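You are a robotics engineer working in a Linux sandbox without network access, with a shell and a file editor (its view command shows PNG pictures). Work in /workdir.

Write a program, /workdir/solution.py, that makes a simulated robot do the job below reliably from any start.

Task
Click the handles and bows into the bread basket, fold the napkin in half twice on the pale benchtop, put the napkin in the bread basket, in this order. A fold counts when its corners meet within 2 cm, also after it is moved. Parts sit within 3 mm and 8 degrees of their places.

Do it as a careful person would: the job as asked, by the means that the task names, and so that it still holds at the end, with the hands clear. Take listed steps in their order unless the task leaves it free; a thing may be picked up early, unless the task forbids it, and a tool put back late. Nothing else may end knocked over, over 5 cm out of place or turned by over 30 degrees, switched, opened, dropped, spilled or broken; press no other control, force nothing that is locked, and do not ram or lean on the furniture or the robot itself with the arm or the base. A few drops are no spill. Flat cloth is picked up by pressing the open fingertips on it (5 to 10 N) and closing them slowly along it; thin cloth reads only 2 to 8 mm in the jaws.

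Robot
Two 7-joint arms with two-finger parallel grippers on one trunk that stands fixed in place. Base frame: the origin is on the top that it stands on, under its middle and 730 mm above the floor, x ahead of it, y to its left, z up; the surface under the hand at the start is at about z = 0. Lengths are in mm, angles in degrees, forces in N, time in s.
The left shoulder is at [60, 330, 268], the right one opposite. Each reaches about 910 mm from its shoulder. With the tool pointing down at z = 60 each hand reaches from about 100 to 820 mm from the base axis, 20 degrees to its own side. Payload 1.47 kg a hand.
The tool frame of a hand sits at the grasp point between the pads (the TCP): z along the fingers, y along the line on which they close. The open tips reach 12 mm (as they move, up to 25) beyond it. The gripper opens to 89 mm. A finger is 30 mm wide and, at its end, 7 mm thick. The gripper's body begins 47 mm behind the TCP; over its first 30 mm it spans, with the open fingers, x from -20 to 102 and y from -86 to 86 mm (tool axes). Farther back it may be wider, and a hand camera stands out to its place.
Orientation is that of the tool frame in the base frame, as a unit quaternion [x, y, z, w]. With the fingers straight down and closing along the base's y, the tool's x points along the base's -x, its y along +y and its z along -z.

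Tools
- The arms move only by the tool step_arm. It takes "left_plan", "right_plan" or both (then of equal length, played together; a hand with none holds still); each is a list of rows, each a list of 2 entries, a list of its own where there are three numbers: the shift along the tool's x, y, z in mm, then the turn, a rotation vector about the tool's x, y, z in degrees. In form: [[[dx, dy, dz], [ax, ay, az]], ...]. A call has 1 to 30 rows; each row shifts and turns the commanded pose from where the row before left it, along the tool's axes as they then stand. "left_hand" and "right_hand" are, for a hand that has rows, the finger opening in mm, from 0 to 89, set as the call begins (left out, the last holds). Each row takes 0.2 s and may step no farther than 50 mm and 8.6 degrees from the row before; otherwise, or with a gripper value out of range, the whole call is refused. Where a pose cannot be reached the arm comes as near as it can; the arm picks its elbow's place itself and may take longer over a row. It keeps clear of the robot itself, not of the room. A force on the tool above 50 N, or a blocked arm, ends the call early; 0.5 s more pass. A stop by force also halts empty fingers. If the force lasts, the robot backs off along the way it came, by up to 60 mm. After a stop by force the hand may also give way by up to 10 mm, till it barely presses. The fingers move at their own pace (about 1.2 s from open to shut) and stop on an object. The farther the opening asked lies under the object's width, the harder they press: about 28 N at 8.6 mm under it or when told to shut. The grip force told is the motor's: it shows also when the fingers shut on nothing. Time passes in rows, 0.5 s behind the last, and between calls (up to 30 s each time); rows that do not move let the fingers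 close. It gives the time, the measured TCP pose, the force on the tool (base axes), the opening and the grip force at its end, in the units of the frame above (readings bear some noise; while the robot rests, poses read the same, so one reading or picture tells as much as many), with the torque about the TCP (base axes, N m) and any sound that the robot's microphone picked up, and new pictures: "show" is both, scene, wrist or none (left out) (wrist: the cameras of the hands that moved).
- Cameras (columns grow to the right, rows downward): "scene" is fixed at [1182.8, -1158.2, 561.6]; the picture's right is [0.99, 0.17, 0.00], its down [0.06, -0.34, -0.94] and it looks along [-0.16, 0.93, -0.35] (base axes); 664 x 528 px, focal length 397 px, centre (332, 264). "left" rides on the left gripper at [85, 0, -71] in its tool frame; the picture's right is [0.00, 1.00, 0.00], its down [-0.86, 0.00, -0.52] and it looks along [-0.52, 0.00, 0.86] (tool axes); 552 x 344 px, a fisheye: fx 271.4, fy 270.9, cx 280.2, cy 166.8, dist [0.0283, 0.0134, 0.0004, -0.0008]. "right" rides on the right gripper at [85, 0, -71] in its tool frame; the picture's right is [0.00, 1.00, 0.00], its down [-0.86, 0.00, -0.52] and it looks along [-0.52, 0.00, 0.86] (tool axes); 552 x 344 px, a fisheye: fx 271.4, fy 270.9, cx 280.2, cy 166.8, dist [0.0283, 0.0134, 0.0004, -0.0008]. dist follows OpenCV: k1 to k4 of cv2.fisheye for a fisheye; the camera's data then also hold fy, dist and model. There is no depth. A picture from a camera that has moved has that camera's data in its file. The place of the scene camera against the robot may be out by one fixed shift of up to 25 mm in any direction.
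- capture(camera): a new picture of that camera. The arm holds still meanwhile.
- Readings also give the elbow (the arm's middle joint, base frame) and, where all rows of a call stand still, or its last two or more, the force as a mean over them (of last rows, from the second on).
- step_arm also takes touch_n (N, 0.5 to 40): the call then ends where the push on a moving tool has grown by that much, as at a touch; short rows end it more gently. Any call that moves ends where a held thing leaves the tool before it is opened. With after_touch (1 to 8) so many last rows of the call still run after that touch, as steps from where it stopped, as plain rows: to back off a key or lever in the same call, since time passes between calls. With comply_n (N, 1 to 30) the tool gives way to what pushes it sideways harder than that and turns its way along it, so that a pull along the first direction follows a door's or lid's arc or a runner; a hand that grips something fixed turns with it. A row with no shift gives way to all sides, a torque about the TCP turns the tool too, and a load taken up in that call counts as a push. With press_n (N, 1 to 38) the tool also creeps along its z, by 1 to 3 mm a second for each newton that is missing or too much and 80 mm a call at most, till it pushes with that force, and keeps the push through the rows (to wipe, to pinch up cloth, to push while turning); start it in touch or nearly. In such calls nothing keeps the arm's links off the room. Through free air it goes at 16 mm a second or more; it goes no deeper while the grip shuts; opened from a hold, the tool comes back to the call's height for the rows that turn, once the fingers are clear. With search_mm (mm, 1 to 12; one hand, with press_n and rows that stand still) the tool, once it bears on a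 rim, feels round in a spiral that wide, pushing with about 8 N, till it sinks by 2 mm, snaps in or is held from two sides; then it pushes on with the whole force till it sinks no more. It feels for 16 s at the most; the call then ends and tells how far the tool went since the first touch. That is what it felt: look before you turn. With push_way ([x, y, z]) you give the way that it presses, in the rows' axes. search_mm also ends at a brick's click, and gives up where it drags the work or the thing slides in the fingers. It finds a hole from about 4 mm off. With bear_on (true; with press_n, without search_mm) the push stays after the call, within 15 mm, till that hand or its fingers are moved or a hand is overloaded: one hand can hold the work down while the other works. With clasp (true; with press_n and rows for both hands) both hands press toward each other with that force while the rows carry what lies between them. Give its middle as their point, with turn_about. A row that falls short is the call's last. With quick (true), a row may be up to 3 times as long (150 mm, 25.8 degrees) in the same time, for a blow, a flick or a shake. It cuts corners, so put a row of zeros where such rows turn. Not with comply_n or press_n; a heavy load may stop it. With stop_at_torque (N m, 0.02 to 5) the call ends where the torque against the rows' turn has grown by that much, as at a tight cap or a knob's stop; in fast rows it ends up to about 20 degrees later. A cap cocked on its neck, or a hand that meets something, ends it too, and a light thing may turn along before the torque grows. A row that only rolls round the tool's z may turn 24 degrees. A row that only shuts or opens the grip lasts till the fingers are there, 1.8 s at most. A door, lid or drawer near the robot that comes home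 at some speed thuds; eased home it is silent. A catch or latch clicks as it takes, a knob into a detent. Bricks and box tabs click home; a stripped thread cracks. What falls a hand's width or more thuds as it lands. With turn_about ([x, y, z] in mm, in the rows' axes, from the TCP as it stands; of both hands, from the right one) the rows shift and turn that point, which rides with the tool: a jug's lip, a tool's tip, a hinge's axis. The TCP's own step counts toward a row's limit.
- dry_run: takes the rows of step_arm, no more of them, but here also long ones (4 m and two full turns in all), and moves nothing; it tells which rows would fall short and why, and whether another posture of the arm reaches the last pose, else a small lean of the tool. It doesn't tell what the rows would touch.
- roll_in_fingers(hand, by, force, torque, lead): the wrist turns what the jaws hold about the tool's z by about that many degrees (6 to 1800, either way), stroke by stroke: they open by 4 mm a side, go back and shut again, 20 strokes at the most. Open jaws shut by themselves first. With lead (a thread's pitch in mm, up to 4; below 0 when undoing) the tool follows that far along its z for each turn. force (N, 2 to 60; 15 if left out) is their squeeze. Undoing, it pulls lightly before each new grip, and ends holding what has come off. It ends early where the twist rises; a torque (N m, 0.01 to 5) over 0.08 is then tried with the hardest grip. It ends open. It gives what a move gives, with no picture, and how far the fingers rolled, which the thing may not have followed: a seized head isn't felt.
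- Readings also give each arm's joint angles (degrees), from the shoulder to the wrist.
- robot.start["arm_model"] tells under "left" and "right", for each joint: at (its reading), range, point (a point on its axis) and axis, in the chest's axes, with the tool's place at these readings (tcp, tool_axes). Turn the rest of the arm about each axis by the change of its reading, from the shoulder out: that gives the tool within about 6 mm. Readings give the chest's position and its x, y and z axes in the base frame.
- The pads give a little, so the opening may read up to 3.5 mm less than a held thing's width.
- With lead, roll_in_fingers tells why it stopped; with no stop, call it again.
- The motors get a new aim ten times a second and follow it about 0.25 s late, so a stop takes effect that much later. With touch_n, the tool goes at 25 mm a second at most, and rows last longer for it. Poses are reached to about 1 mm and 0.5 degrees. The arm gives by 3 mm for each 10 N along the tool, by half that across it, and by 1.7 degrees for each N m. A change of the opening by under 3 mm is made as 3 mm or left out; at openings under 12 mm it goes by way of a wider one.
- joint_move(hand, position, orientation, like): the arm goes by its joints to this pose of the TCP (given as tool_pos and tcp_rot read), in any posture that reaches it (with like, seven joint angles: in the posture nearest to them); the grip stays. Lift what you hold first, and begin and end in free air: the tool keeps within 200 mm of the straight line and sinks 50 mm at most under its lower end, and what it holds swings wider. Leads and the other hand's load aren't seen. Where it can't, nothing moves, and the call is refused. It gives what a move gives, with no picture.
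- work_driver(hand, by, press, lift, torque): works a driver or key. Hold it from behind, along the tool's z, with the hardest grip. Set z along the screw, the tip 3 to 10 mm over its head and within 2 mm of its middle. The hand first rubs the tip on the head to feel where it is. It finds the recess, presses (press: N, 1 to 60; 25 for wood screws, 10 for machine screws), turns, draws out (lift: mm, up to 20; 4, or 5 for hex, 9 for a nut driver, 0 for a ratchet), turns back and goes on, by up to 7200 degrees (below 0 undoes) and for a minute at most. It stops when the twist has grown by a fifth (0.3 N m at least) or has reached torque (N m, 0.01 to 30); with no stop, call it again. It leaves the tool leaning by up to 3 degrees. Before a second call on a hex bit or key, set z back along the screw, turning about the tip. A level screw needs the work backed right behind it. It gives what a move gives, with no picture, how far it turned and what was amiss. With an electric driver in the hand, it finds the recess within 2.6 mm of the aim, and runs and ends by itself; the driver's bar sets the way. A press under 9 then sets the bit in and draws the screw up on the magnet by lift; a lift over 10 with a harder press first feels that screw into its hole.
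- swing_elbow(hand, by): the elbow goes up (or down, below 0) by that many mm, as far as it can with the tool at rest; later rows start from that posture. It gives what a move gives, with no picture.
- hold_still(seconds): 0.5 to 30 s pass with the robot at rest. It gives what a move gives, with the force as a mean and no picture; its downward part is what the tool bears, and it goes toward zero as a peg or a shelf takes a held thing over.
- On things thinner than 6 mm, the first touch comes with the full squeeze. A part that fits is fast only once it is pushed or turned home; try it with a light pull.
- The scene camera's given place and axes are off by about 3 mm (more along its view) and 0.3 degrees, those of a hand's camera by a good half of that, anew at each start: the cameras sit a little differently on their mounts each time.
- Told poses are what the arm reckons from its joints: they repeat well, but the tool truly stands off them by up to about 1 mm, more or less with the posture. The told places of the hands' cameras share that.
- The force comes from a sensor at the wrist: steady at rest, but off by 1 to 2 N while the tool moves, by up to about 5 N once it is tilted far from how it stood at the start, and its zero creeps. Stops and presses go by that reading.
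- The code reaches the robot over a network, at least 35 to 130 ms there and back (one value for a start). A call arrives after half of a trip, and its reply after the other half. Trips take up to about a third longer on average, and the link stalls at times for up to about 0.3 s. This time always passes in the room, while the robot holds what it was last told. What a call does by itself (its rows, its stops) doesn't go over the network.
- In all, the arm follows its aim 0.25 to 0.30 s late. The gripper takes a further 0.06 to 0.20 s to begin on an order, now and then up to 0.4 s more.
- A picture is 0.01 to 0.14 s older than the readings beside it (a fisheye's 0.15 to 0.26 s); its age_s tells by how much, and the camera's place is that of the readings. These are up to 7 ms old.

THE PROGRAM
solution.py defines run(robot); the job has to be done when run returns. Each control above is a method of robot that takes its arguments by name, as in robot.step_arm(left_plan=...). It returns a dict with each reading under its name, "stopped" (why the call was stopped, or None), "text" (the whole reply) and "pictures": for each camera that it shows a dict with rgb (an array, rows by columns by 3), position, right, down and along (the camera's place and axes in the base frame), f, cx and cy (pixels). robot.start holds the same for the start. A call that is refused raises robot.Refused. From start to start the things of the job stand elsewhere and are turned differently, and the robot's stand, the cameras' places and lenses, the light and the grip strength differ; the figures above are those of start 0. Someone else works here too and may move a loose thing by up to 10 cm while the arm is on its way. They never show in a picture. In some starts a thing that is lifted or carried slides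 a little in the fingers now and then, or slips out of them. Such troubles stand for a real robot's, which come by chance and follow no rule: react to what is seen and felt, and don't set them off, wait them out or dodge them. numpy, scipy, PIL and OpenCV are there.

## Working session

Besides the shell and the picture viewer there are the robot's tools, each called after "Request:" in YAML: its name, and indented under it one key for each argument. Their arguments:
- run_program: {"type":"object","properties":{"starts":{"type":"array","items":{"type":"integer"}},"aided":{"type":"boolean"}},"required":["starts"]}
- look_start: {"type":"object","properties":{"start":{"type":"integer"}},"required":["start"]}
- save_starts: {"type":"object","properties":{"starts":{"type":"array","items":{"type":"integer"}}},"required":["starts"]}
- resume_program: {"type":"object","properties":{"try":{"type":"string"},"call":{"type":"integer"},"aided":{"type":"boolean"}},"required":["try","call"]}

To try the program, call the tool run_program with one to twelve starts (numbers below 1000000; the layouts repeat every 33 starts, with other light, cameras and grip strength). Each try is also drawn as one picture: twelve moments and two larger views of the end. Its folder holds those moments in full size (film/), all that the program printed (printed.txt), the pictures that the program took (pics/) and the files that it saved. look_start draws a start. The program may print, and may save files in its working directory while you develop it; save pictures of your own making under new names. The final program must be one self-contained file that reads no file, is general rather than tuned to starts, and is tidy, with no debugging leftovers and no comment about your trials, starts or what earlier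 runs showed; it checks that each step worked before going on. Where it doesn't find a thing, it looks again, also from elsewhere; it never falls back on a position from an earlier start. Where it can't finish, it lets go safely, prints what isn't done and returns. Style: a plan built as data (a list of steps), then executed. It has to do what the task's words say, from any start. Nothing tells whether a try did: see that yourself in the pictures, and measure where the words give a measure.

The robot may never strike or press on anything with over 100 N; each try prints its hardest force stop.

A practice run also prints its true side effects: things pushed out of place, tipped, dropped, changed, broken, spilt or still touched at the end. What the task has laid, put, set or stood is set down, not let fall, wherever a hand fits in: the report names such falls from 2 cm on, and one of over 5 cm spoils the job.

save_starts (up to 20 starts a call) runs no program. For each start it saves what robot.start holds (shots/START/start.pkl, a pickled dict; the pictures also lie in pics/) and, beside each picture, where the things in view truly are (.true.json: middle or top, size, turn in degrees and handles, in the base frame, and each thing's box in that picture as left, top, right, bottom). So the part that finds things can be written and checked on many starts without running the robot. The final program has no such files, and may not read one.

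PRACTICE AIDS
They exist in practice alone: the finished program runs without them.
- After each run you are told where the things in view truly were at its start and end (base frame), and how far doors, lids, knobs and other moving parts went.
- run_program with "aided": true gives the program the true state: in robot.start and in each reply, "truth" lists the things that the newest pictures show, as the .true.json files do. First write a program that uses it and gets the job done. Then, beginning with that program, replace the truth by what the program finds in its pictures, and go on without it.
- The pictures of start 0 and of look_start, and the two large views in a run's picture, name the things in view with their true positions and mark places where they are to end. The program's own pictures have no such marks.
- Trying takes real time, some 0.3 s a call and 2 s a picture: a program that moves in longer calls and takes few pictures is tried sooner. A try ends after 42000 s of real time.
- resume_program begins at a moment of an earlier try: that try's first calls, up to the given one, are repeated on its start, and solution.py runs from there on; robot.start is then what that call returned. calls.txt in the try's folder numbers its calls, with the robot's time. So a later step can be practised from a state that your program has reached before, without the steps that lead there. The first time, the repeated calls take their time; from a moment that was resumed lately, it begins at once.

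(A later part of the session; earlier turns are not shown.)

```bash
cd /workdir && cat src/a_head.py src/b_geom.py src/c_arm.py
```

```text
"""Clicks the handles and bows into the bread basket, folds the napkin twice and lays it in.

Lengths are in mm, angles in degrees, forces in N; places are in the robot's base frame.
"""
import contextlib
import itertools
from typing import Callable, NamedTuple

import cv2
import numpy as np
from scipy import ndimage, optimize
from scipy.spatial.transform import Rotation

# ---------------------------------------------------------------- geometry

UP = np.array([0.0, 0.0, 1.0])


class Setback(Exception):
    """A try at a step went wrong; the step may be tried again."""


def unit(v):
    v = np.asarray(v, float)
    return v / (np.linalg.norm(v, axis=-1, keepdims=True) + 1e-12)


def norm(v):
    return np.linalg.norm(v, axis=-1)


def way(yaw):
    """The level unit vector of a heading."""
    return np.array([np.cos(np.radians(yaw)), np.sin(np.radians(yaw)), 0.0])


def heading(v):
    return float(np.degrees(np.arctan2(v[1], v[0])))


def wrap(angle, period=360.0):
    return (angle + period / 2) % period - period / 2


def at_height(p, z):
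    return np.array([p[0], p[1], z], float)


def apart(a, b):
    """The level distance between points."""
    return norm(np.asarray(a)[..., :2] - np.asarray(b)[..., :2])


def turn(vector):
    """The matrix of a rotation vector in degrees."""
    return cv2.Rodrigues(np.radians(np.asarray(vector, float)))[0]


def turn_of(matrix):
    return Rotation.from_matrix(matrix).as_rotvec(degrees=True)


def pointing(yaw, lean=0.0):
    """Tool axes with the fingers down, the camera looking toward yaw and the tips leaning that way."""
    return turn([0, 0, yaw]) @ turn([0, 180 - lean, 0])


class Pose(NamedTuple):
    p: np.ndarray
    R: np.ndarray

    def shifted(self, by):
        return Pose(self.p + by, self.R)

    def lifted_to(self, z):
        return Pose(at_height(self.p, z), self.R)

    def to_base(self, points):
        return self.p + np.asarray(points, float) @ self.R.T

    def to_own(self, points):
        return (np.asarray(points, float) - self.p) @ self.R

    def carrying(self, other):
        """The pose, in the base frame, of what has the pose other in this frame."""
        return Pose(self.to_base(other.p), self.R @ other.R)

    def inverse(self):
        return Pose(-self.p @ self.R, self.R.T)


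def level(p, yaw):
    return Pose(np.asarray(p, float), turn([0, 0, yaw]))


def cheapest(options):
    """Options, given with their costs, in the order of these; without those of endless cost."""
    return sorted((option for option in options if np.isfinite(option[0])), key=lambda option: option[0])


def best_first(rough, refine):
    """Yields what refine makes of rough options, cheapest first, refining no more than is needed for that."""
    rough, ready = cheapest(rough), []
    while rough or ready:
        if rough and (not ready or rough[0][0] + 2 < ready[0][0]):
            cost, option = rough.pop(0)
            ready = cheapest(ready + [(cost + more, refined) for more, refined in refine(option)])
        else:
            yield ready.pop(0)[1]


# ---------------------------------------------------------------- arms

STILL = [[0, 0, 0], [0, 0, 0]]
WIDE = 89                 # the full opening
WRIST = 247               # from the TCP back to the wrist's last bend
TRAVEL_Z = 190            # height of the TCP above which nothing on the bench is in the way
LOW_TRAVEL_Z = 150        # the same where the arm can't get that high
BENCH_DEPTH = 800
WALL_GAP = 90             # what joints keep from the wall behind the bench
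PARK_YAW = {"left": -15, "right": 200}      # from the bench's length
POST = np.array([[0, 0, 30, 55], [0, 0, 100, 55]] + [[-0.27 * z, 0, 100 + z, 45] for z in range(75, 500, 75)])
HAND = np.array([[0, 0, -100, 30], [0, 45, -65, 22], [0, -45, -65, 22], [85, 0, -75, 20], [0, 0, 0, 25]])


def between(*poses):
    """The poses with others put in between, so that no step is long."""
    steps = [poses[0]]
    for a, b in zip(poses, poses[1:]):
        spin = turn_of(a.R.T @ b.R)
        count = int(max(norm(b.p - a.p) / 130, norm(spin) / 50)) + 1
        steps += [Pose(a.p + (b.p - a.p) * i / count, a.R @ turn(spin * i / count)) for i in range(1, count)] + [b]
    return steps


def gap(balls, others):
    """The least room between two sets of balls, given as rows of x, y, z and radius."""
    return (norm(balls[:, None, :3] - others[:, :3]) - balls[:, None, 3] - others[:, 3]).min()


def tip_depth(opening):
    """How far the fingertips reach beyond the TCP."""
    return float(np.interp(opening, [0, 15, 30, 45, 55, 70, 89], [24.6, 25.4, 25, 23.7, 22.1, 18.9, 12.6]))


def hand_points(opening):
    """Points on the hand's outside in the tool frame, from the fingertips back to the camera."""
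    half, tip = opening / 2, tip_depth(opening)
    outline = [(15, half + 7, tip), (15, half + 8, tip - 12), (15, half + 15, tip - 28), (15, half + 22, tip - 44),
               (15, half + 32, tip - 58), (20, 56 + opening / 3, -47), (20, 25, -47), (20, 56 + opening / 3, -80)]
    fingers = [(x * a, y * b, z) for x, y, z in outline for a in (-1, 0, 1) for b in (-1, 1)]
    return np.array(fingers + [(x, y, z) for x in (45, 65, 85, 102) for y in (-22, 0, 22) for z in (-47, -90)])


class Box(NamedTuple):
    pose: Pose
    half: tuple

    def distance(self, points):
        beyond = np.abs(self.pose.to_own(points)) - self.half
        return norm(np.maximum(beyond, 0)) + np.minimum(beyond.max(-1), 0)


def room(pose, opening, boxes):
    """How far the hand keeps from some boxes."""
    points = pose.to_base(hand_points(opening))
    return min((box.distance(points).min() for box in boxes), default=np.inf)


class Arm:
    """The readings and the kinematics of one arm."""

    def __init__(self, rig, name, model, chest):
        self.rig, self.name = rig, name
        self.parked = self.stays = False      # stays: it holds something where it is while the other arm works
        self.rest, self.limits = np.radians(model["at"]), np.radians(model["range"])
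        self.points, self.axes = chest.to_base(model["point"]), unit(model["axis"]) @ chest.R.T
        self.tool = chest.carrying(Pose(model["tcp"], Rotation.from_matrix(np.transpose(model["tool_axes"])).as_matrix()))
        self.base, self.sense = at_height(self.points[0], 0), np.sign(self.axes[0, 2])

    def read(self, what):
        return self.rig.reply[f"{self.name}_{what}"]

    @property
    def pose(self):
        return Pose(np.array(self.read("tool_pos")), Rotation.from_quat(self.read("tcp_rot")).as_matrix())

    @property
    def opening(self):
        return self.read("opening")

    @property
    def joints(self):
        return np.radians(self.read("joint angles"))

    @property
    def force(self):
        return np.array(self.rig.reply.get(f"{self.name}_mean force") or self.read("ft_force"))

    def chain(self, q):
        """The tool's pose and the joints' points and axes at these joint angles (radians)."""
        R, t, points, axes = np.eye(3), np.zeros(3), np.empty((7, 3)), np.empty((7, 3))
        for i, vector in enumerate(self.axes * (q - self.rest)[:, None]):
            points[i], axes[i] = R @ self.points[i] + t, R @ self.axes[i]
            R = R @ cv2.Rodrigues(vector)[0]
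            t = points[i] - R @ self.points[i]
        return Pose(t, R).carrying(self.tool), points, axes

    def balls(self, q):
        """Balls that stand for the arm, from its foot to its hand."""
        tool, points, _ = self.chain(q)
        shoulder, elbow, wrist = points[1], points[3], points[4]
        centres = [self.base + 40 * UP, self.base + 150 * UP, shoulder, (shoulder + elbow) / 2, elbow,
                   (2 * elbow + wrist) / 3, (elbow + 2 * wrist) / 3, wrist, points[6], *tool.to_base(HAND[:, :3])]
        return np.c_[centres, [78, 78, 100, 125, 110, 55, 55, 55, 55, *HAND[:, 3]]]

    def solve(self, pose, q):
        """The joint angles that lead from q to a pose; None where it is out of reach that way."""
        low, high = self.limits[:, 0] + 0.1, self.limits[:, 1] - 0.1
        low[3] = 0.6
        for _ in range(20):
            tool, points, axes = self.chain(q)
            error = np.r_[pose.p - tool.p, 200 * cv2.Rodrigues(pose.R @ tool.R.T)[0].ravel()]
            if np.abs(error).max() < 1:
                return q
            ease = np.array([1, 1, 0.3, 1, 1, 1, 1])
            for _ in range(2):
                J = np.vstack([np.cross(axes, tool.p - points).T, 200 * axes.T]) * ease
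                step = ease * (J.T @ np.linalg.solve(J @ J.T + 100 * np.eye(6), error))
                ease = ease * ~((q <= low) & (step < 0) | (q >= high) & (step > 0))
            q = np.clip(q + step / max(1, np.abs(step).max() / 0.6), low, high)
        return None

    def seeds(self, pose):
        """Rough postures for a pose, elbow up: the wrist as usual and, close by, turned over."""
        wrist = pose.p - WRIST * pose.R[:, 2] - self.base
        roll = heading(wrist) - heading(pose.R[:, 1]) - 90
        yield np.radians([self.sense * heading(wrist), 5, 0, 105, 0, 65, self.sense * wrap(roll)])
        for side in (1, -1) if norm(wrist[:2]) < 300 else ():
            yield np.radians([self.sense * heading(wrist), -20, 0, 150, 160 * side, -50,
                              self.sense * wrap(roll + 180) + 15 * side])

    def posture(self, *poses):
        """The strain of going through these poses in the easiest posture, and the joint angles at each."""
        best = np.inf, None
        for q in self.seeds(poses[0]):
            path, stops = [], []
            for pose in between(*poses):
                q = self.solve(pose, q)
                if q is None or not self.rig.is_clear(self, q):
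                    break
                path.append(q)
                stops += [q] * any(pose is given for given in poses)
            else:
                d = np.abs(np.degrees(path))
                strain = (((d[:, 3] - 100) / 52) ** 4 + (d[:, 2] / 50) ** 2 + (d[:, 4] / 100) ** 2
                          + (np.maximum(0, 35 - d[:, 5]) / 15) ** 2 + (d[:, 6] / 135) ** 4).max()
                if strain < best[0]:
                    best = strain, stops
        return best

    def strain(self, *poses):
        return self.posture(*poses)[0]

    def above(self, *poses):
        """The pose in free air from which the hand comes down to these poses."""
        first = poses[0]
        over = first.lifted_to(max(first.p[2], TRAVEL_Z))
        return over if np.isfinite(self.strain(over, *poses)) else first.lifted_to(max(first.p[2], LOW_TRAVEL_Z))

    def easiest(self, p, yaw):
        """The pose at a place with the tips leant outward or inward as far as eases the arm."""
        across = np.cross(unit(at_height(p, 0) - self.base), UP)
        poses = {lean: Pose(p, turn(lean * across) @ pointing(yaw)) for lean in (0, 14, 28, 42, -14, -28)}
        return poses[min(poses, key=lambda lean: self.strain(poses[lean]) + (lean / 25) ** 2)]


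class Rig:
    """Moves the two arms and keeps the newest readings."""

    def __init__(self, robot):
        self.robot, self.reply, self.bench = robot, robot.start, None
        chest = Pose(np.array(robot.start["chest position"]), np.transpose(robot.start["chest axes"]))
        self.arms = [Arm(self, name, robot.start["arm_model"][name], chest) for name in ("left", "right")]

    def other(self, arm):
        return self.arms[1 - self.arms.index(arm)]

    def call(self, control, **args):
        try:
            self.reply = getattr(self.robot, control)(**args)
        except self.robot.Refused as refusal:
            raise Setback(f"{control} was refused: {refusal}") from None
        return self.reply

    def is_clear(self, arm, q):
        """Whether a posture keeps off the wall, the arms' feet and the post between them."""
        balls = arm.balls(q)
        if self.bench is not None and self.bench.to_own(balls[4:, :3])[:, 1].max() > BENCH_DEPTH - WALL_GAP:
            return False
        other = self.other(arm)
        if other.stays and gap(balls[2:], other.balls(other.joints)[2:]) < 10:
            return False
        foot = balls[:3] + np.r_[other.base - arm.base, 0]
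        return gap(balls[4:], np.vstack([POST, foot])) > 0 and gap(balls[7:], balls[:3] - [0, 0, 0, 10]) > 0

    def strain(self, paths):
        """The strain of taking one arm or both along their poses, in step."""
        total, shapes = 0, []
        for arm, poses in paths.items():
            strain, stops = arm.posture(*poses)
            if stops is None:
                return np.inf
            total += strain
            shapes.append([arm.balls(q) for q in stops])
        least = min(map(gap, *shapes)) if len(shapes) == 2 else np.inf
        return total + (max(0, 25 - least) / 20) ** 2 if least > -15 else np.inf

    def rows(self, paths, stride, swing):
        """The rows that take each arm along its poses, all arms in step."""
        plans = {arm: [] for arm in paths}
        now = {arm: arm.pose for arm in paths}
        for goals in zip(*paths.values()):
            legs = {arm: (goal.p - now[arm].p, turn_of(now[arm].R.T @ goal.R)) for arm, goal in zip(paths, goals)}
            count = max(int(max(norm(shift) / stride, norm(spin) / swing)) + 1 for shift, spin in legs.values())
            for (arm, (shift, spin)), goal in zip(legs.items(), goals):
                for i in range(count):
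                    own = shift @ now[arm].R @ turn(spin * i / count)
                    plans[arm].append([(own / count).tolist(), (spin / count).tolist()])
                now[arm] = goal
        return plans

    def play(self, plans, opening=None, **options):
        """Runs rows; tells why they were stopped, if they were."""
        for first in range(0, max(map(len, plans.values())), 30):
            args = {f"{arm.name}_plan": rows[first:first + 30] for arm, rows in plans.items()}
            if opening is not None:
                args.update({f"{arm.name}_hand": float(opening) for arm in plans})
            for arm in plans:
                arm.parked = False
            if self.call("step_arm", **args, **options)["stopped"]:
                break
        return self.reply["stopped"]

    def glide_all(self, paths, stride=35, swing=8, **options):
        plans = self.rows(paths, stride, swing)
        return self.play({arm: rows + [STILL] for arm, rows in plans.items()}, **options)

    def glide(self, arm, *poses, **options):
        return self.glide_all({arm: poses}, **options)

    def reach(self, arm, *poses, **options):
        """Glides through free air and makes sure that the tool arrives."""
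        stopped = self.glide(arm, *poses, **options)
        if not stopped and norm(arm.pose.p - poses[-1].p) > 1.2:
            stopped = self.glide(arm, poses[-1])
        if stopped or norm(arm.pose.p - poses[-1].p) > 5:
            raise Setback(f"the {arm.name} hand did not get to its place: {stopped or 'out of reach'}")

    def wait(self, arm, rows=1, **options):
        return self.play({arm: [STILL] * rows}, **options)

    def can_glide(self, paths):
        plans = self.rows(paths, 4000, 360)
        text = self.robot.dry_run(**{f"{arm.name}_plan": rows for arm, rows in plans.items()})["text"]
        return "fall short" not in text

    def rise(self, arm):
        """Takes the hand straight up, clear of all that stands on the bench."""
        if arm.pose.p[2] < LOW_TRAVEL_Z - 5:
            self.glide(arm, arm.above(arm.pose))

    def swing_to(self, arm, pose, *onward):
        """Goes by the joints to a pose in free air, in a posture that suits the onward poses too."""
        stops = arm.posture(pose, *onward)[1]
        if stops is None:
            raise Setback(f"the {arm.name} hand can't reach {pose.p.round()}")
        self.rise(arm)
        other = self.other(arm)
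        if min(gap(arm.balls(q)[2:], other.balls(other.joints)[2:]) for q in np.linspace(arm.joints, stops[0], 12)[1:]) < -10:
            raise Setback(f"the {other.name} arm is in the way")
        arm.parked = False
        self.call("joint_move", hand=arm.name, position=pose.p.tolist(),
                  orientation=Rotation.from_matrix(pose.R).as_quat().tolist(), like=np.degrees(stops[0]).tolist())
        if self.reply["stopped"] or norm(arm.pose.p - pose.p) > 10:
            raise Setback(f"the {arm.name} arm was held up: {self.reply['stopped']}")

    def park(self, arm):
        """Swings the arm out along the bench, away from the work."""
        if not arm.parked and not arm.stays:
            yaw = heading(self.bench.R[:, 0]) + PARK_YAW[arm.name]
            self.swing_to(arm, Pose(arm.base + 590 * way(yaw) + 280 * UP, pointing(yaw + 180)))
            arm.parked = True

    def travel(self, arm, *poses, alone=True):
        """Brings the hand over the first of some poses, at a height where it touches nothing."""
        if alone:
            self.park(self.other(arm))
        self.swing_to(arm, arm.above(*poses), *poses)

    def try_travel(self, arm, *poses):
        """Travels, if the arm can and then also gets through the poses; tells whether it did."""
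        try:
            self.travel(arm, *poses)
        except Setback:
            return False
        return self.can_glide({arm: poses})

    def travel_all(self, paths):
        """Brings one hand or both over the first of their poses."""
        waiting = sorted(paths, key=lambda arm: arm.parked)
        self.travel(waiting[0], *paths[waiting[0]])
        for arm in waiting[1:]:
            self.travel(arm, *paths[arm], alone=False)

    def see(self, arm):
        return View(self.robot.capture(camera=arm.name)["pictures"][arm.name], arm.opening)

    def look(self, target, distance, shifts=(0,), arms=None, yaws=range(0, 360, 30), slants=(0, 15, 30)):
        """Views of a target from the easiest pose, with the camera shifted sideways by each of some amounts."""
        options = []
        for arm, yaw, slant in itertools.product(arms or self.arms, yaws, slants):
            R = pointing(yaw, slant - SIGHT)
            eye = target + distance * (np.cos(np.radians(slant)) * UP - np.sin(np.radians(slant)) * way(yaw))
            poses = [Pose(eye - R @ CAMERA_AT + shift * R[:, 1], R) for shift in shifts]
            moving = 0.3 * (arm.parked and not self.other(arm).parked) + norm(turn_of(arm.pose.R.T @ R)) / 600
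            options.append((arm.strain(*poses) + abs(slant - slants[0]) / 25 + moving, arm, poses))
        for cost, arm, poses in sorted(options, key=lambda option: option[0])[:6]:
            if np.isfinite(cost):
                try:
                    self.travel(arm, *poses)
                    views = []
                    for pose in poses:
                        self.reach(arm, pose, opening=0)
                        views.append(self.see(arm))
                    return views
                except Setback:
                    continue
        raise Setback(f"no hand can look at {target.round()}")
```

```bash
cd /workdir && cat src/d_view.py src/e_napsee.py
```

```text
# ---------------------------------------------------------------- pictures

CAMERA_AT = np.array([85.0, 0.0, -71.0])    # a hand's camera in its tool frame
SIGHT = 20                                  # the middle of its free view leans this far from the fingers' way
# The edge of the hand in its own picture, in focal lengths: across when shut, across when wide open, down.
HAND_IN_VIEW = np.array([[0.085, 0.27, 0.06], [0.135, 0.33, 0.17], [0.23, 0.42, 0.3], [0.38, 0.56, 0.45],
                         [0.66, 0.9, 0.56], [0.7, 0.95, 0.8]])


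class View:
    """A hand camera's picture with its place."""

    def __init__(self, picture, opening):
        self.rgb = picture["rgb"].astype(np.float32)
        self.eye = Pose(np.array(picture["position"], float),
                        np.transpose([picture["right"], picture["down"], picture["along"]]))
        self.focal = np.array([picture["f"], picture.get("fy", picture["f"])])
        self.centre = np.array([picture["cx"], picture["cy"]])
        self.dist = picture["dist"]
        shut, wide, down = HAND_IN_VIEW.T
        edge = np.c_[shut + (wide - shut) * opening / WIDE, down]
        hand = np.vstack([edge, edge[::-1] * [-1, 1]]) * self.focal + self.centre
        self.free = cv2.fillPoly(np.ones(self.rgb.shape[:2], np.float32), [hand.astype(np.int32)], 0)

    def spread(self, angle):
        return 1 + sum(k * angle ** (2 * i + 2) for i, k in enumerate(self.dist))

    def pixels(self, points):
        own = self.eye.to_own(points)
        off = norm(own[..., :2]) + 1e-9
        angle = np.arctan2(off, own[..., 2])
        return self.centre + self.focal * own[..., :2] * (angle * self.spread(angle) / off)[..., None]

    def rays(self, pixels):
        flat = (np.asarray(pixels, float) - self.centre) / self.focal
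        off = angle = norm(flat) + 1e-9
        for _ in range(6):
            angle = off / self.spread(angle)
        own = np.concatenate([flat * (np.sin(angle) / off)[..., None], np.cos(angle)[..., None]], -1)
        return own @ self.eye.R.T

    def on_level(self, pixels, z):
        rays = self.rays(pixels)
        return self.eye.p + rays * ((z - self.eye.p[2]) / np.minimum(rays[..., 2:], -1e-3))

    def sample(self, points, image=None):
        """The picture's values at a grid of points; zero outside it."""
        at = self.pixels(points).astype(np.float32)
        return cv2.remap(self.rgb if image is None else image, at[..., 0], at[..., 1], cv2.INTER_LINEAR)


class Plan:
    """A level grid of points, for redrawing views as seen from straight above."""

    def __init__(self, frame, size, cell):
        self.frame, self.cell = frame, cell
        self.half = np.array(size) / 2
        x, y = np.meshgrid(*(np.arange(-h, h + cell / 2, cell) for h in self.half))
        self.points = frame.to_base(np.dstack([x, y, 0 * x]))

    def place(self, column_row):
        flat = np.asarray(column_row, float) * self.cell - self.half
        return self.frame.to_base(np.concatenate([flat, 0 * flat[..., :1]], -1))

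    def index(self, points):
        return (self.frame.to_own(points)[..., :2] + self.half) / self.cell

    def disc(self, radius):
        size = 2 * round(radius / self.cell) + 1
        return cv2.getStructuringElement(cv2.MORPH_ELLIPSE, (size, size))

    def grow(self, mask, radius):
        change = cv2.dilate if radius > 0 else cv2.erode
        return change(mask.astype(np.uint8), self.disc(abs(radius))) > 0

    def draw(self, views):
        """Each point's colour from the view that is nearest to it, and where any view shows it."""
        rgb, best = np.zeros(self.points.shape, np.float32), np.full(self.points.shape[:2], np.inf)
        for view in views:
            far = np.where(view.sample(self.points, view.free) > 0.99, norm(self.points - view.eye.p), np.inf)
            rgb[far < best] = view.sample(self.points)[far < best]
            best = np.minimum(best, far)
        return rgb, np.isfinite(best)


def log_ratio(rgb, over, under):
    return np.log((rgb[..., over] + 6) / (rgb[..., under] + 6))


def blur(image, sigma):
    return cv2.GaussianBlur(np.asarray(image, np.float32), (0, 0), sigma)


def largest(mask):
    labels, count = ndimage.label(mask)
    return labels == 1 + np.argmax(np.bincount(labels.ravel(), minlength=2)[1:]) if count else mask


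# ---------------------------------------------------------------- seeing the napkin

NAPKIN = 306              # its side
CHECK = NAPKIN / 32       # the side of a square of its gingham


class Corner(NamedTuple):
    p: np.ndarray
    inward: float         # heading of the line that halves it
    parity: int           # neighbouring corners differ in it
    score: float


class Cloth:
    """The napkin's outline and corners, as some views show them."""

    def __init__(self, views, frame, size=(620, 620), cell=1.5):
        self.eye = views[0].eye.p
        self.plan = plan = Plan(frame.lifted_to(2), size, cell)
        rgb, self.seen = plan.draw(views)
        blue = blur(log_ratio(rgb, 2, 0), 0.7)
        dots = np.where(plan.grow(self.seen, -4), blur(blue, 2.5 / cell) - blur(blue, 7 / cell), 0)
        lit = rgb.sum(-1) > 0.22 * np.median(rgb.sum(-1)[self.seen])
        dots = lit & (dots > 0.07) & (blue > np.median(blue[self.seen]) + 0.05) & (log_ratio(rgb, 2, 1) > -0.05)
        dots &= ~plan.grow(log_ratio(rgb, 0, 1) > np.median(log_ratio(rgb, 0, 1)[self.seen]) + 0.3, 7)
        core = largest(plan.grow(plan.grow(plan.grow(dots, 14), -26), 12))
        if core.sum() * cell ** 2 < 6000:
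            raise Setback("the napkin is not in view")
        ring = plan.grow(core, 45) & ~plan.grow(core, 20) & self.seen & lit
        bench, dark = np.median(blue[ring]), np.percentile(blue[core], 88)
        self.tone = np.where(self.seen & lit & plan.grow(core, 25), (blue - bench) / (dark - bench), 0).clip(0, 1.1)
        pale = np.percentile(self.tone[plan.grow(core, -5)], 12)
        mask = largest(plan.grow(plan.grow((self.tone > max(0.55 * pale, 0.07)) | core, -3), 3))
        self.mask = ndimage.binary_fill_holes(plan.grow(plan.grow(mask, 8), -8))
        contour = max(cv2.findContours(self.mask.astype(np.uint8), cv2.RETR_EXTERNAL, cv2.CHAIN_APPROX_NONE)[0], key=len)
        self.outline = plan.place(contour[:, 0])
        self.area = self.mask.sum() * cell ** 2
        self.middle = plan.points[self.mask].mean(0)
        self.whole = self.seen[plan.grow(self.mask, 8)].all() and not self.mask[[0, -1]].any() and not self.mask[:, [0, -1]].any()

    def covers(self, points):
        column, row = np.moveaxis(self.plan.index(points), -1, 0)
        return ndimage.map_coordinates(self.mask, [row, column], order=0)

    def rectangle(self, yaw):
        """The pose and size of the tightest rectangle round the napkin, with its x axis near a heading."""
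        def extent(angle):
            own = level([0, 0, 0], angle).to_own(self.outline)[:, :2]
            return np.percentile(own, 4, 0), np.percentile(own, 96, 0)

        angle = min(yaw + np.arange(-45, 45, 0.5), key=lambda angle: np.subtract(*extent(angle)).prod())
        low, high = extent(angle)
        return level(turn([0, 0, angle]) @ at_height((low + high) / 2, 0), angle), high - low

    def pinch_near(self, point):
        """A pinch near a point of the rim, with both fingertips on the cloth and its ridge along the weave."""
        inner = self.plan.points[self.plan.grow(self.mask, -LIP + 3)]
        p = inner[apart(inner, point).argmin()]
        down, across = np.gradient(blur(self.tone, 1))
        near = apart(self.plan.points, p) < 22
        weave = np.degrees(np.angle(((across + 1j * down)[near] ** 4).sum())) / 4 + heading(self.plan.frame.R[:, 0])
        rim = heading(self.outline[apart(self.outline, p).argmin()] - p) + 90
        return Pinch(at_height(p, 0), rim + wrap(weave - rim, 90))

    def corners(self):
        """The places where the outline and the checks look like a corner of the napkin, best first."""
        plan, reach = self.plan, round(30 / self.plan.cell)
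        image = (np.sqrt(self.tone) * 0.5 + self.mask * 0.25 + self.tone * 0.25).astype(np.float32)
        x, y = np.meshgrid(*[np.arange(-reach, reach + 1) * plan.cell] * 2)
        best, kind = np.zeros(image.shape, np.float32), np.zeros(image.shape + (2,), int)
        padded = np.pad(image, reach)
        for angle, phases in itertools.product(range(0, 360, 8), itertools.product((0, 1), (0, 1))):
            sides = [x * way(angle + a)[0] + y * way(angle + a)[1] for a in (-45, 45)]
            a, b = ((side // CHECK + phase + 1) % 2 for side, phase in zip(sides, phases))
            model = blur((0.5 + 0.1 * (a + b) + 0.3 * a * b) * (sides[0] > 0) * (sides[1] > 0), 1.6 / plan.cell)
            weight = np.exp(-(np.hypot(sides[0] - 6, sides[1] - 6) / 21) ** 4).astype(np.float32)
            weight /= weight.sum()
            model = model - (model * weight).sum()
            if phases == (0, 0):
                mean = cv2.matchTemplate(padded, weight, cv2.TM_CCORR)
                spread = np.sqrt(np.maximum(cv2.matchTemplate(padded ** 2, weight, cv2.TM_CCORR) - mean ** 2, 0.01))
            match = cv2.matchTemplate(padded, model * weight, cv2.TM_CCORR) / spread / np.sqrt((model ** 2 * weight).sum())
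            kind[match > best] = angle, sum(phases) % 2
            best = np.maximum(best, match)
        best[~plan.grow(plan.grow(self.seen, -10) & self.mask, 8)] = 0
        peaks = np.argwhere((best == ndimage.maximum_filter(best, 2 * reach + 1)) & (best > 0.7))
        found = [Corner(plan.points[r, c], heading(plan.frame.R[:, 0]) + kind[r, c, 0], kind[r, c, 1], best[r, c]) for r, c in peaks]
        return sorted(found, key=lambda corner: -corner.score)
```

```bash
cd /workdir && cat src/m_napkin.py src/x_steps.py
```

```text
# ---------------------------------------------------------------- handling the napkin

NARROW_PINCH = 32         # takes the top layer
WIDE_PINCH = 58           # takes all layers
PLEAT = 1.0, 7.5          # what the jaws read on a proper pleat, at least and at most
INSET = 16                # of a pinch at a corner: from one hem ...
LIP = 25                  # ... and from the hem that its ridge runs along
# Ways of the hands, as depths from the bench's edge and heights. Drawn over the edge, a hem can't tuck under.
TRAILING = [(110, 400), (-25, 380), (-25, 280), (80, 235), (240, 130), (335, 36)]
LAYING_OUT = [(130, 300), (70, 380), (-25, 350), (-25, 265), (90, 225), (240, 130), (305, 60)]
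FOLDING = [(20, 175), (30, 150), (70, 135), (180, 45), (205, 34)]
OVER_THE_RIM = [(-160, 215), (-160, 150), (-90, 135), (-10, 105), (35, 55), (52, 40)]     # from the basket's middle


class Pinch(NamedTuple):
    p: np.ndarray
    ridge: float          # heading of the pleat, with the bulk of the cloth to its left; it forms best along the weave
    width: float = NARROW_PINCH

    def poses(self):
        return [Pose(at_height(self.p, tip_depth(self.width)), pointing(self.ridge + flip)) for flip in (0, 180)]


def corner_pinch(corner, side):
    """The pinch at a corner with its ridge along the left (1) or the right (-1) hem."""
    along, inward = corner.inward + 45 * side, corner.inward - 45 * side
    return Pinch(corner.p + INSET * way(along) + LIP * way(inward), inward - 90)


def leaning(arm, pose, axis, leans=(0, -15, 15, -30, 30, -45, 45)):
    """The pose tilted about an axis as far as eases the arm."""
    poses = {lean: Pose(pose.p, turn(lean * axis) @ pose.R) for lean in leans}
    return poses[min(poses, key=lambda lean: arm.strain(poses[lean]) + (lean / 28) ** 2)]


class NapkinWork:
    """Spreads the napkin, folds it twice and lays it in the basket."""

    def __init__(self, scene):
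        self.scene, self.rig = scene, scene.rig
        self.left, self.right = self.rig.arms
        self.cloth = self.first_fold = self.nose = None

    # ---- looking

    def look(self, distance=430, shifts=(-110, 0, 110)):
        """Finds the napkin as it lies now; gives the views."""
        for farther in (0, 40, 90):
            target = at_height(self.scene.napkin_at, 0)
            views = self.rig.look(target, distance + farther, shifts)
            self.cloth = Cloth(views, level(target, self.scene.yaw))
            self.scene.napkin_at = self.cloth.middle
            if self.cloth.whole:
                break
        return views

    # ---- pinching

    def pinch(self, arm, pose, width):
        """Presses the open fingertips on the cloth and shuts them."""
        rig = self.rig
        for wider in (0, 8, 16):
            rig.reach(arm, pose.shifted(40 * UP), opening=width + wider)
            rig.glide(arm, pose.shifted(-8 * UP), stride=5, touch_n=4)
            rig.wait(arm, 3, press_n=8)
            rig.wait(arm, 2, opening=0, press_n=8)
            rig.glide(arm, arm.pose.shifted(8 * UP))
            if PLEAT[0] < arm.opening < PLEAT[1]:
                return
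            self.let_go([arm], width, rise=20)
        raise Setback("the fingers did not get hold of the napkin")

    def carry(self, paths, stride=22, **options):
        stopped = self.rig.glide_all(paths, stride=stride, **options)
        if min(arm.opening for arm in paths) < PLEAT[0]:
            raise Setback("the napkin has left the fingers")
        if stopped and "touch_n" not in options:
            raise Setback(f"the napkin could not be carried: {stopped}")

    def let_go(self, arms, opening=34, rise=70):
        for _ in range(3):
            self.rig.play({arm: [STILL] * 2 for arm in arms}, opening=opening)
            if min(arm.opening for arm in arms) > opening - 6:
                break
            self.rig.glide_all({arm: [arm.pose.shifted(8 * UP)] for arm in arms})
        self.rig.glide_all({arm: [arm.pose.shifted(rise * UP)] for arm in arms}, stride=20)

    def put_down(self):
        """After a setback: lowers whatever hangs from the fingers onto the bench and lets go."""
        area = self.scene.area
        self.left.stays = self.right.stays = False
        holding = [arm for arm in self.rig.arms if PLEAT[0] / 2 < arm.opening < 15]
        if holding and max(arm.pose.p[2] for arm in holding) > 75:
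            if len(holding) == 1:
                self.rig.park(self.rig.other(holding[0]))
            middle = np.mean([arm.pose.p for arm in holding], 0)
            shift = at_height(area.to_base([0, 230, 0]) - middle, 0)
            self.rig.glide_all({arm: [arm.pose.lifted_to(max(middle[2], 240)), arm.pose.shifted(shift / 2).lifted_to(220),
                                      arm.pose.shifted(shift).lifted_to(60)] for arm in holding}, stride=22)
            self.scene.napkin_at = area.to_base([0, 160, 0])
        if holding:
            self.let_go(holding)

    def fits(self, poses, opening, margin=5):
        return all(room(pose, opening, self.scene.boxes) > margin for pose in poses)

    # ---- with one hand

    def take_single(self, pinches, route):
        """Takes the napkin at the handiest of some pinches, given with their costs; route yields ways on, with theirs."""
        def ways(pinch):
            for arm, pose in itertools.product(self.rig.arms, pinch.poses()):
                if self.fits([pose], pinch.width) and np.isfinite(arm.strain(pose)):
                    yield from cheapest((cost + arm.strain(pose.lifted_to(LOW_TRAVEL_Z), pose, *onward), (arm, pinch, pose, onward))
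                                        for cost, onward in route(arm, pinch, pose) if self.fits(between(pose, *onward), 30))[:1]

        for arm, pinch, pose, onward in best_first(pinches, ways):
            if self.rig.try_travel(arm, pose, *onward):
                self.pinch(arm, pose, pinch.width)
                return arm, onward
        raise Setback("no hand can take the napkin where it lies")

    def trail(self, corners):
        """Hangs the napkin from a corner and draws it over the front edge: the hem square to the pleat trails straight."""
        area, cloth = self.scene.area, self.cloth
        hems, pinches = {}, []
        for corner, side in itertools.product(corners[:3], (1, -1)):
            pinches.append((150 * max(0, 0.98 - corner.score), corner_pinch(corner, side)))
            hems[pinches[-1][1].ridge] = side
        rim = cloth.outline[area.to_own(cloth.outline)[:, 1] > 10][::15]
        tips = rim[np.argsort(-apart(rim, cloth.middle))]
        pinches += [(25 + 2 * rank, cloth.pinch_near(p)) for rank, p in enumerate(tips[::max(1, len(tips) // 10)])]

        def route(arm, pinch, pose):
            side = 1 if arm is self.left else -1
            for cost, (first, last) in enumerate([(-70, 100), (-70, 50), (40, 110), (0, 0), (0, -70)]):
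                places = [area.to_base([side * np.interp(depth, (0, 335), (first, last)), depth, z]) for depth, z in TRAILING]
                R = turn([0, 0, wrap(heading(places[2] - places[-1]) - pinch.ridge - 90)]) @ pose.R
                hanging = [arm.easiest(p, heading(-R[:, 0])) for p in places[:-1]]
                yield cost + 2 * (hems.get(pinch.ridge) == side), [pose.lifted_to(150), *hanging, Pose(places[-1], R)]

        arm, onward = self.take_single(pinches, route)
        self.carry({arm: onward}, stride=26)
        self.scene.napkin_at = (onward[3].p + onward[-1].p) / 2
        return arm

    def trailing_corner(self, holder):
        """The pinches at the far end of a hem that runs straight from the holding hand."""
        held = holder.pose.p
        target = at_height(held + 240 * unit(at_height(self.scene.napkin_at - held, 0)), 0)
        views = self.rig.look(target, 340, (-80, 0, 80), arms=[self.rig.other(holder)])
        for corner in agreeing([Cloth([view], level(target, self.scene.yaw), (440, 440)) for view in views]):
            off = wrap(heading(held - corner.p) - corner.inward)
            if 225 < apart(corner.p, held) < 300 and abs(abs(off) - 45) < 22:
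                return [corner_pinch(corner, side) for side in (np.sign(off), -np.sign(off))]
        return []

    # ---- with both hands

    def abreast(self, facings, span, stops):
        """Poses of both hands side by side over the work area; stops are depths and heights."""
        area, paths = self.scene.area, {}
        for arm, side in ((self.left, 1), (self.right, -1)):
            poses = [area.carrying(Pose(np.array([side * span / 2, depth, z]), pointing(facings[arm]))) for depth, z in stops]
            paths[arm] = [leaning(arm, pose, area.R[:, 0]) if pose.p[2] > 50 else pose for pose in poses]
            while not self.fits(paths[arm][-1:], 40):
                paths[arm][-1] = paths[arm][-1].shifted(8 * UP)
        return paths

    def ways_abreast(self, grips, stops):
        """The ways for both hands from their pinches through some stops, easiest first; grips holds poses by arm."""
        area, options = self.scene.area, []
        for poses in itertools.product(grips[self.left], grips[self.right]):
            twist = wrap(self.scene.yaw - heading(poses[0].p - poses[1].p))
            middle, span = (poses[0].p + poses[1].p) / 2, apart(poses[0].p, poses[1].p)
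            halfway, height = turn([0, 0, twist / 2]), min(stops[0][1], 200)
            centre = at_height(middle + area.to_base([0, stops[0][0], 0]), 2 * height) / 2
            facings = {arm: 90 * round(wrap(heading(-pose.R[:, 0]) + twist - self.scene.yaw) / 90)
                       for arm, pose in zip(self.rig.arms, poses)}
            if abs(twist) < 135 and self.fits(poses, NARROW_PINCH):
                onward = self.abreast(facings, span, stops)
                paths = {arm: [pose, pose.lifted_to(0.85 * height),
                               Pose(centre + halfway @ at_height(pose.p - middle, 0), halfway @ pose.R), *onward[arm]]
                         for arm, pose in zip(self.rig.arms, poses)}
                options.append((self.rig.strain(paths), paths, facings))
        return [option[1:] for option in sorted(options, key=lambda option: option[0]) if option[0] < 25]

    def approach(self, paths):
        """Brings the free hands over their pinches; tells whether both hands can go on from there."""
        try:
            self.rig.travel_all({arm: path for arm, path in paths.items() if not arm.stays})
        except Setback:
            return False
        return self.rig.can_glide(paths)

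    def lay_out(self, holder, pinches):
        """Takes a second corner, hangs the napkin taut and draws it onto the bench; tells whether the hands could."""
        other = self.rig.other(holder)
        for pinch in pinches:
            holder.stays = False
            ways = self.ways_abreast({holder: [holder.pose], other: pinch.poses()}, LAYING_OUT)
            holder.stays = True
            for paths, facings in ways:
                if self.approach(paths):
                    self.pinch(other, paths[other][0], pinch.width)
                    holder.stays = False
                    self.carry({arm: path[1:4] for arm, path in paths.items()}, stride=26)
                    self.carry(self.abreast(facings, 300, LAYING_OUT[:1]), stride=5, touch_n=4)
                    self.carry(self.abreast(facings, apart(holder.pose.p, other.pose.p) - 6, LAYING_OUT[1:]))
                    self.let_go(self.rig.arms, 45)
                    self.scene.napkin_at = self.scene.area.to_base([0, 180, 0])
                    return True
        return False

    # ---- steps

    def spread(self):
        """Opens the napkin out, round after round, till it lies flat where both hands reach its centre line."""
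        for _ in range(4):
            views = self.look()
            corners = agreeing([Cloth([view], self.cloth.plan.frame) for view in views])
            for pinches in centre_lines(self.cloth, corners):
                grips = dict(zip(self.rig.arms, (pinch.poses() for pinch in pinches)))
                self.first_fold = next((way for way in self.ways_abreast(grips, FOLDING) if self.approach(way[0])), None)
                if self.first_fold:
                    return
            holder = self.trail(corners)
            holder.stays = True
            if not self.lay_out(holder, self.trailing_corner(holder)):
                self.put_down()

    def check_spread(self):
        if not self.first_fold:
            raise Setback("the napkin would not open out")

    def fold_once(self):
        """Lifts the napkin by its centre line, so that its halves fall together, and lays it on its side."""
        (paths, _), self.first_fold = self.first_fold, None
        for arm, path in paths.items():
            self.pinch(arm, path[0], NARROW_PINCH)
        self.carry({arm: path[1:4] for arm, path in paths.items()}, stride=15)
        self.rig.wait(self.left, 4)
        self.carry({arm: path[4:] for arm, path in paths.items()}, stride=15)
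        self.let_go(self.rig.arms)
        self.scene.napkin_at = self.scene.area.to_base([0, FOLDING[-1][0] - 60, 0])

    def fold_again(self):
        """Does the same with one hand, across the first fold."""
        strip, area = self.cloth.rectangle(self.scene.yaw)[0], self.scene.area

        def route(arm, pinch, pose):
            R = turn([0, 0, wrap(self.scene.yaw - heading(strip.R[:, 0]))]) @ pose.R
            for side in (-1, 1):
                yield side, [pose.lifted_to(170)] + [Pose(area.to_base([side * (x - 105), 140, z]), R) for x, z in FOLDING]

        arm, onward = self.take_single([(0, Pinch(strip.p, heading(strip.R[:, 1]), WIDE_PINCH))], route)
        self.lay_square(arm, onward)

    def put_in_basket(self):
        """Takes the folded napkin by its last fold and draws it into the basket over the front rim."""
        square, size = self.cloth.rectangle(self.nose)
        basket = self.scene.basket.carrying(level([0, 0, 0], 90))

        def route(arm, pinch, pose):
            R = turn([0, 0, wrap(heading(basket.R[:, 0]) - heading(square.R[:, 0]))]) @ pose.R
            yield 0, [pose.lifted_to(150)] + [Pose(basket.to_base([x, 0, z]) - 15 * R[:, 0], R) for x, z in OVER_THE_RIM]

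        pinch = Pinch(square.to_base([size[0] / 2 - 24, 0, 0]), heading(square.R[:, 1]), WIDE_PINCH)
        self.lay_square(*self.take_single([(0, pinch)], route))

    def lay_square(self, arm, onward):
        self.carry({arm: onward[:2]}, stride=15)
        self.rig.wait(arm, 4)
        self.carry({arm: onward[2:]}, stride=15)
        self.let_go([arm])
        self.nose = heading(onward[-1].p - onward[1].p)
        self.scene.napkin_at = onward[-1].p - 55 * way(self.nose)

    def check_shape(self, length, width, yaw):
        """Makes sure that the napkin lies as a full rectangle of this size."""
        self.look(330, (-60, 60))
        _, size = self.cloth.rectangle(yaw)
        if np.abs(size - 6 - [length, width]).max() > 15 or self.cloth.area < 0.9 * size.prod():
            raise Setback(f"the napkin measures {size.round()} and is not folded square")

    def check_in_basket(self):
        self.check_shape(NAPKIN / 2, NAPKIN / 2, heading(self.scene.basket.R[:, 0]))
        if self.scene.basket_gap(self.cloth.outline).max() > -10:
            raise Setback("the napkin is not well inside the basket")


def agreeing(cloths):
    """The corners that two or more views show at the same place, low on the bench; best first."""
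    sightings = [(corner, cloth.eye) for cloth in cloths for corner in cloth.corners()]
    found = []
    for first, _ in sorted(sightings, key=lambda sighting: -sighting[0].score):
        same = [(corner, eye) for corner, eye in sightings if corner.parity == first.parity
                and abs(wrap(corner.inward - first.inward)) < 20 and apart(corner.p, first.p) < 18]
        if len(same) > 1 and all(apart(first.p, corner.p) > 25 for corner in found):
            corners, eyes = zip(*same)
            p, miss = meeting(np.array(eyes), [corner.p for corner in corners])
            inward = first.inward + np.mean([wrap(corner.inward - first.inward) for corner in corners])
            score = np.mean([corner.score for corner in corners]) - 0.004 * max(0, p[2] - 5)
            if miss < 4 and score > 0.9:
                found.append(Corner(at_height(p, 0), inward, first.parity, score))
    return found


def meeting(eyes, points):
    """The point nearest to the lines from some eyes through some points, and how far it misses them."""
    across = [np.eye(3) - np.outer(ray, ray) for ray in unit(np.array(points) - eyes)]
    p = np.linalg.solve(sum(across), sum(A @ eye for A, eye in zip(across, eyes)))
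    return p, max(norm(A @ (p - eye)) for A, eye in zip(across, eyes))


def centre_lines(cloth, corners):
    """Pairs of pinches on the centre line, where the half of the napkin at some hem lies flat and whole."""
    for a, b in itertools.permutations(corners, 2):
        hem = level((a.p + b.p) / 2, heading(a.p - b.p))
        along = heading(hem.R[:, 0])
        rim = hem.to_base([(side * NAPKIN / 2, depth, 0) for side in (1, -1) for depth in range(0, 200, 20)]
                          + [(x, 0, 0) for x in range(-120, 121, 40)])
        if (a.parity != b.parity and abs(apart(a.p, b.p) - NAPKIN + 2) < 14 and cloth.area > 0.8 * NAPKIN ** 2
                and max(abs(wrap(a.inward - along - 135)), abs(wrap(b.inward - along - 45))) < 20
                and apart(rim[:, None], cloth.outline).min(1).max() < 20):
            for insets in (33, 33), (58, 33), (33, 58):
                pinches = [Pinch(hem.to_base([side * (NAPKIN / 2 - inset), NAPKIN / 2, 0]), along)
                           for side, inset in zip((1, -1), insets)]
                yield from (pinches, pinches[::-1])


# ---------------------------------------------------------------- the plan

class Step(NamedTuple):
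    goal: str
    work: Callable        # does the step
    check: Callable       # looks at the result and raises Setback if it isn't right
    recover: Callable     # frees the hands after a setback
    back: int = 0         # how many steps to go back after a setback
    tries: int = 4


def napkin_steps(napkin):
    yaw, half = napkin.scene.yaw, NAPKIN / 2
    return [
        Step("spread the napkin", napkin.spread, napkin.check_spread, napkin.put_down, tries=6),
        Step("fold the napkin in half", napkin.fold_once, lambda: napkin.check_shape(NAPKIN, half, yaw), napkin.put_down, 1),
        Step("fold it in half again", napkin.fold_again, lambda: napkin.check_shape(half, half, yaw), napkin.put_down, 2),
        Step("lay it in the basket", napkin.put_in_basket, napkin.check_in_basket, napkin.put_down, 3),
    ]


def execute(plan):
    """Works through the steps; gives those that remain undone."""
    index, setbacks = 0, [0] * len(plan)
    while index < len(plan):
        step = plan[index]
        try:
            step.work()
            step.check()
            print(f"done: {step.goal}")
            index += 1
        except Setback as setback:
            print(f"setback ({step.goal}): {setback}")
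            with contextlib.suppress(Setback):
                step.recover()
            setbacks[index] += 1
            if setbacks[index] >= step.tries:
                break
            index -= step.back
    return plan[index:]
```

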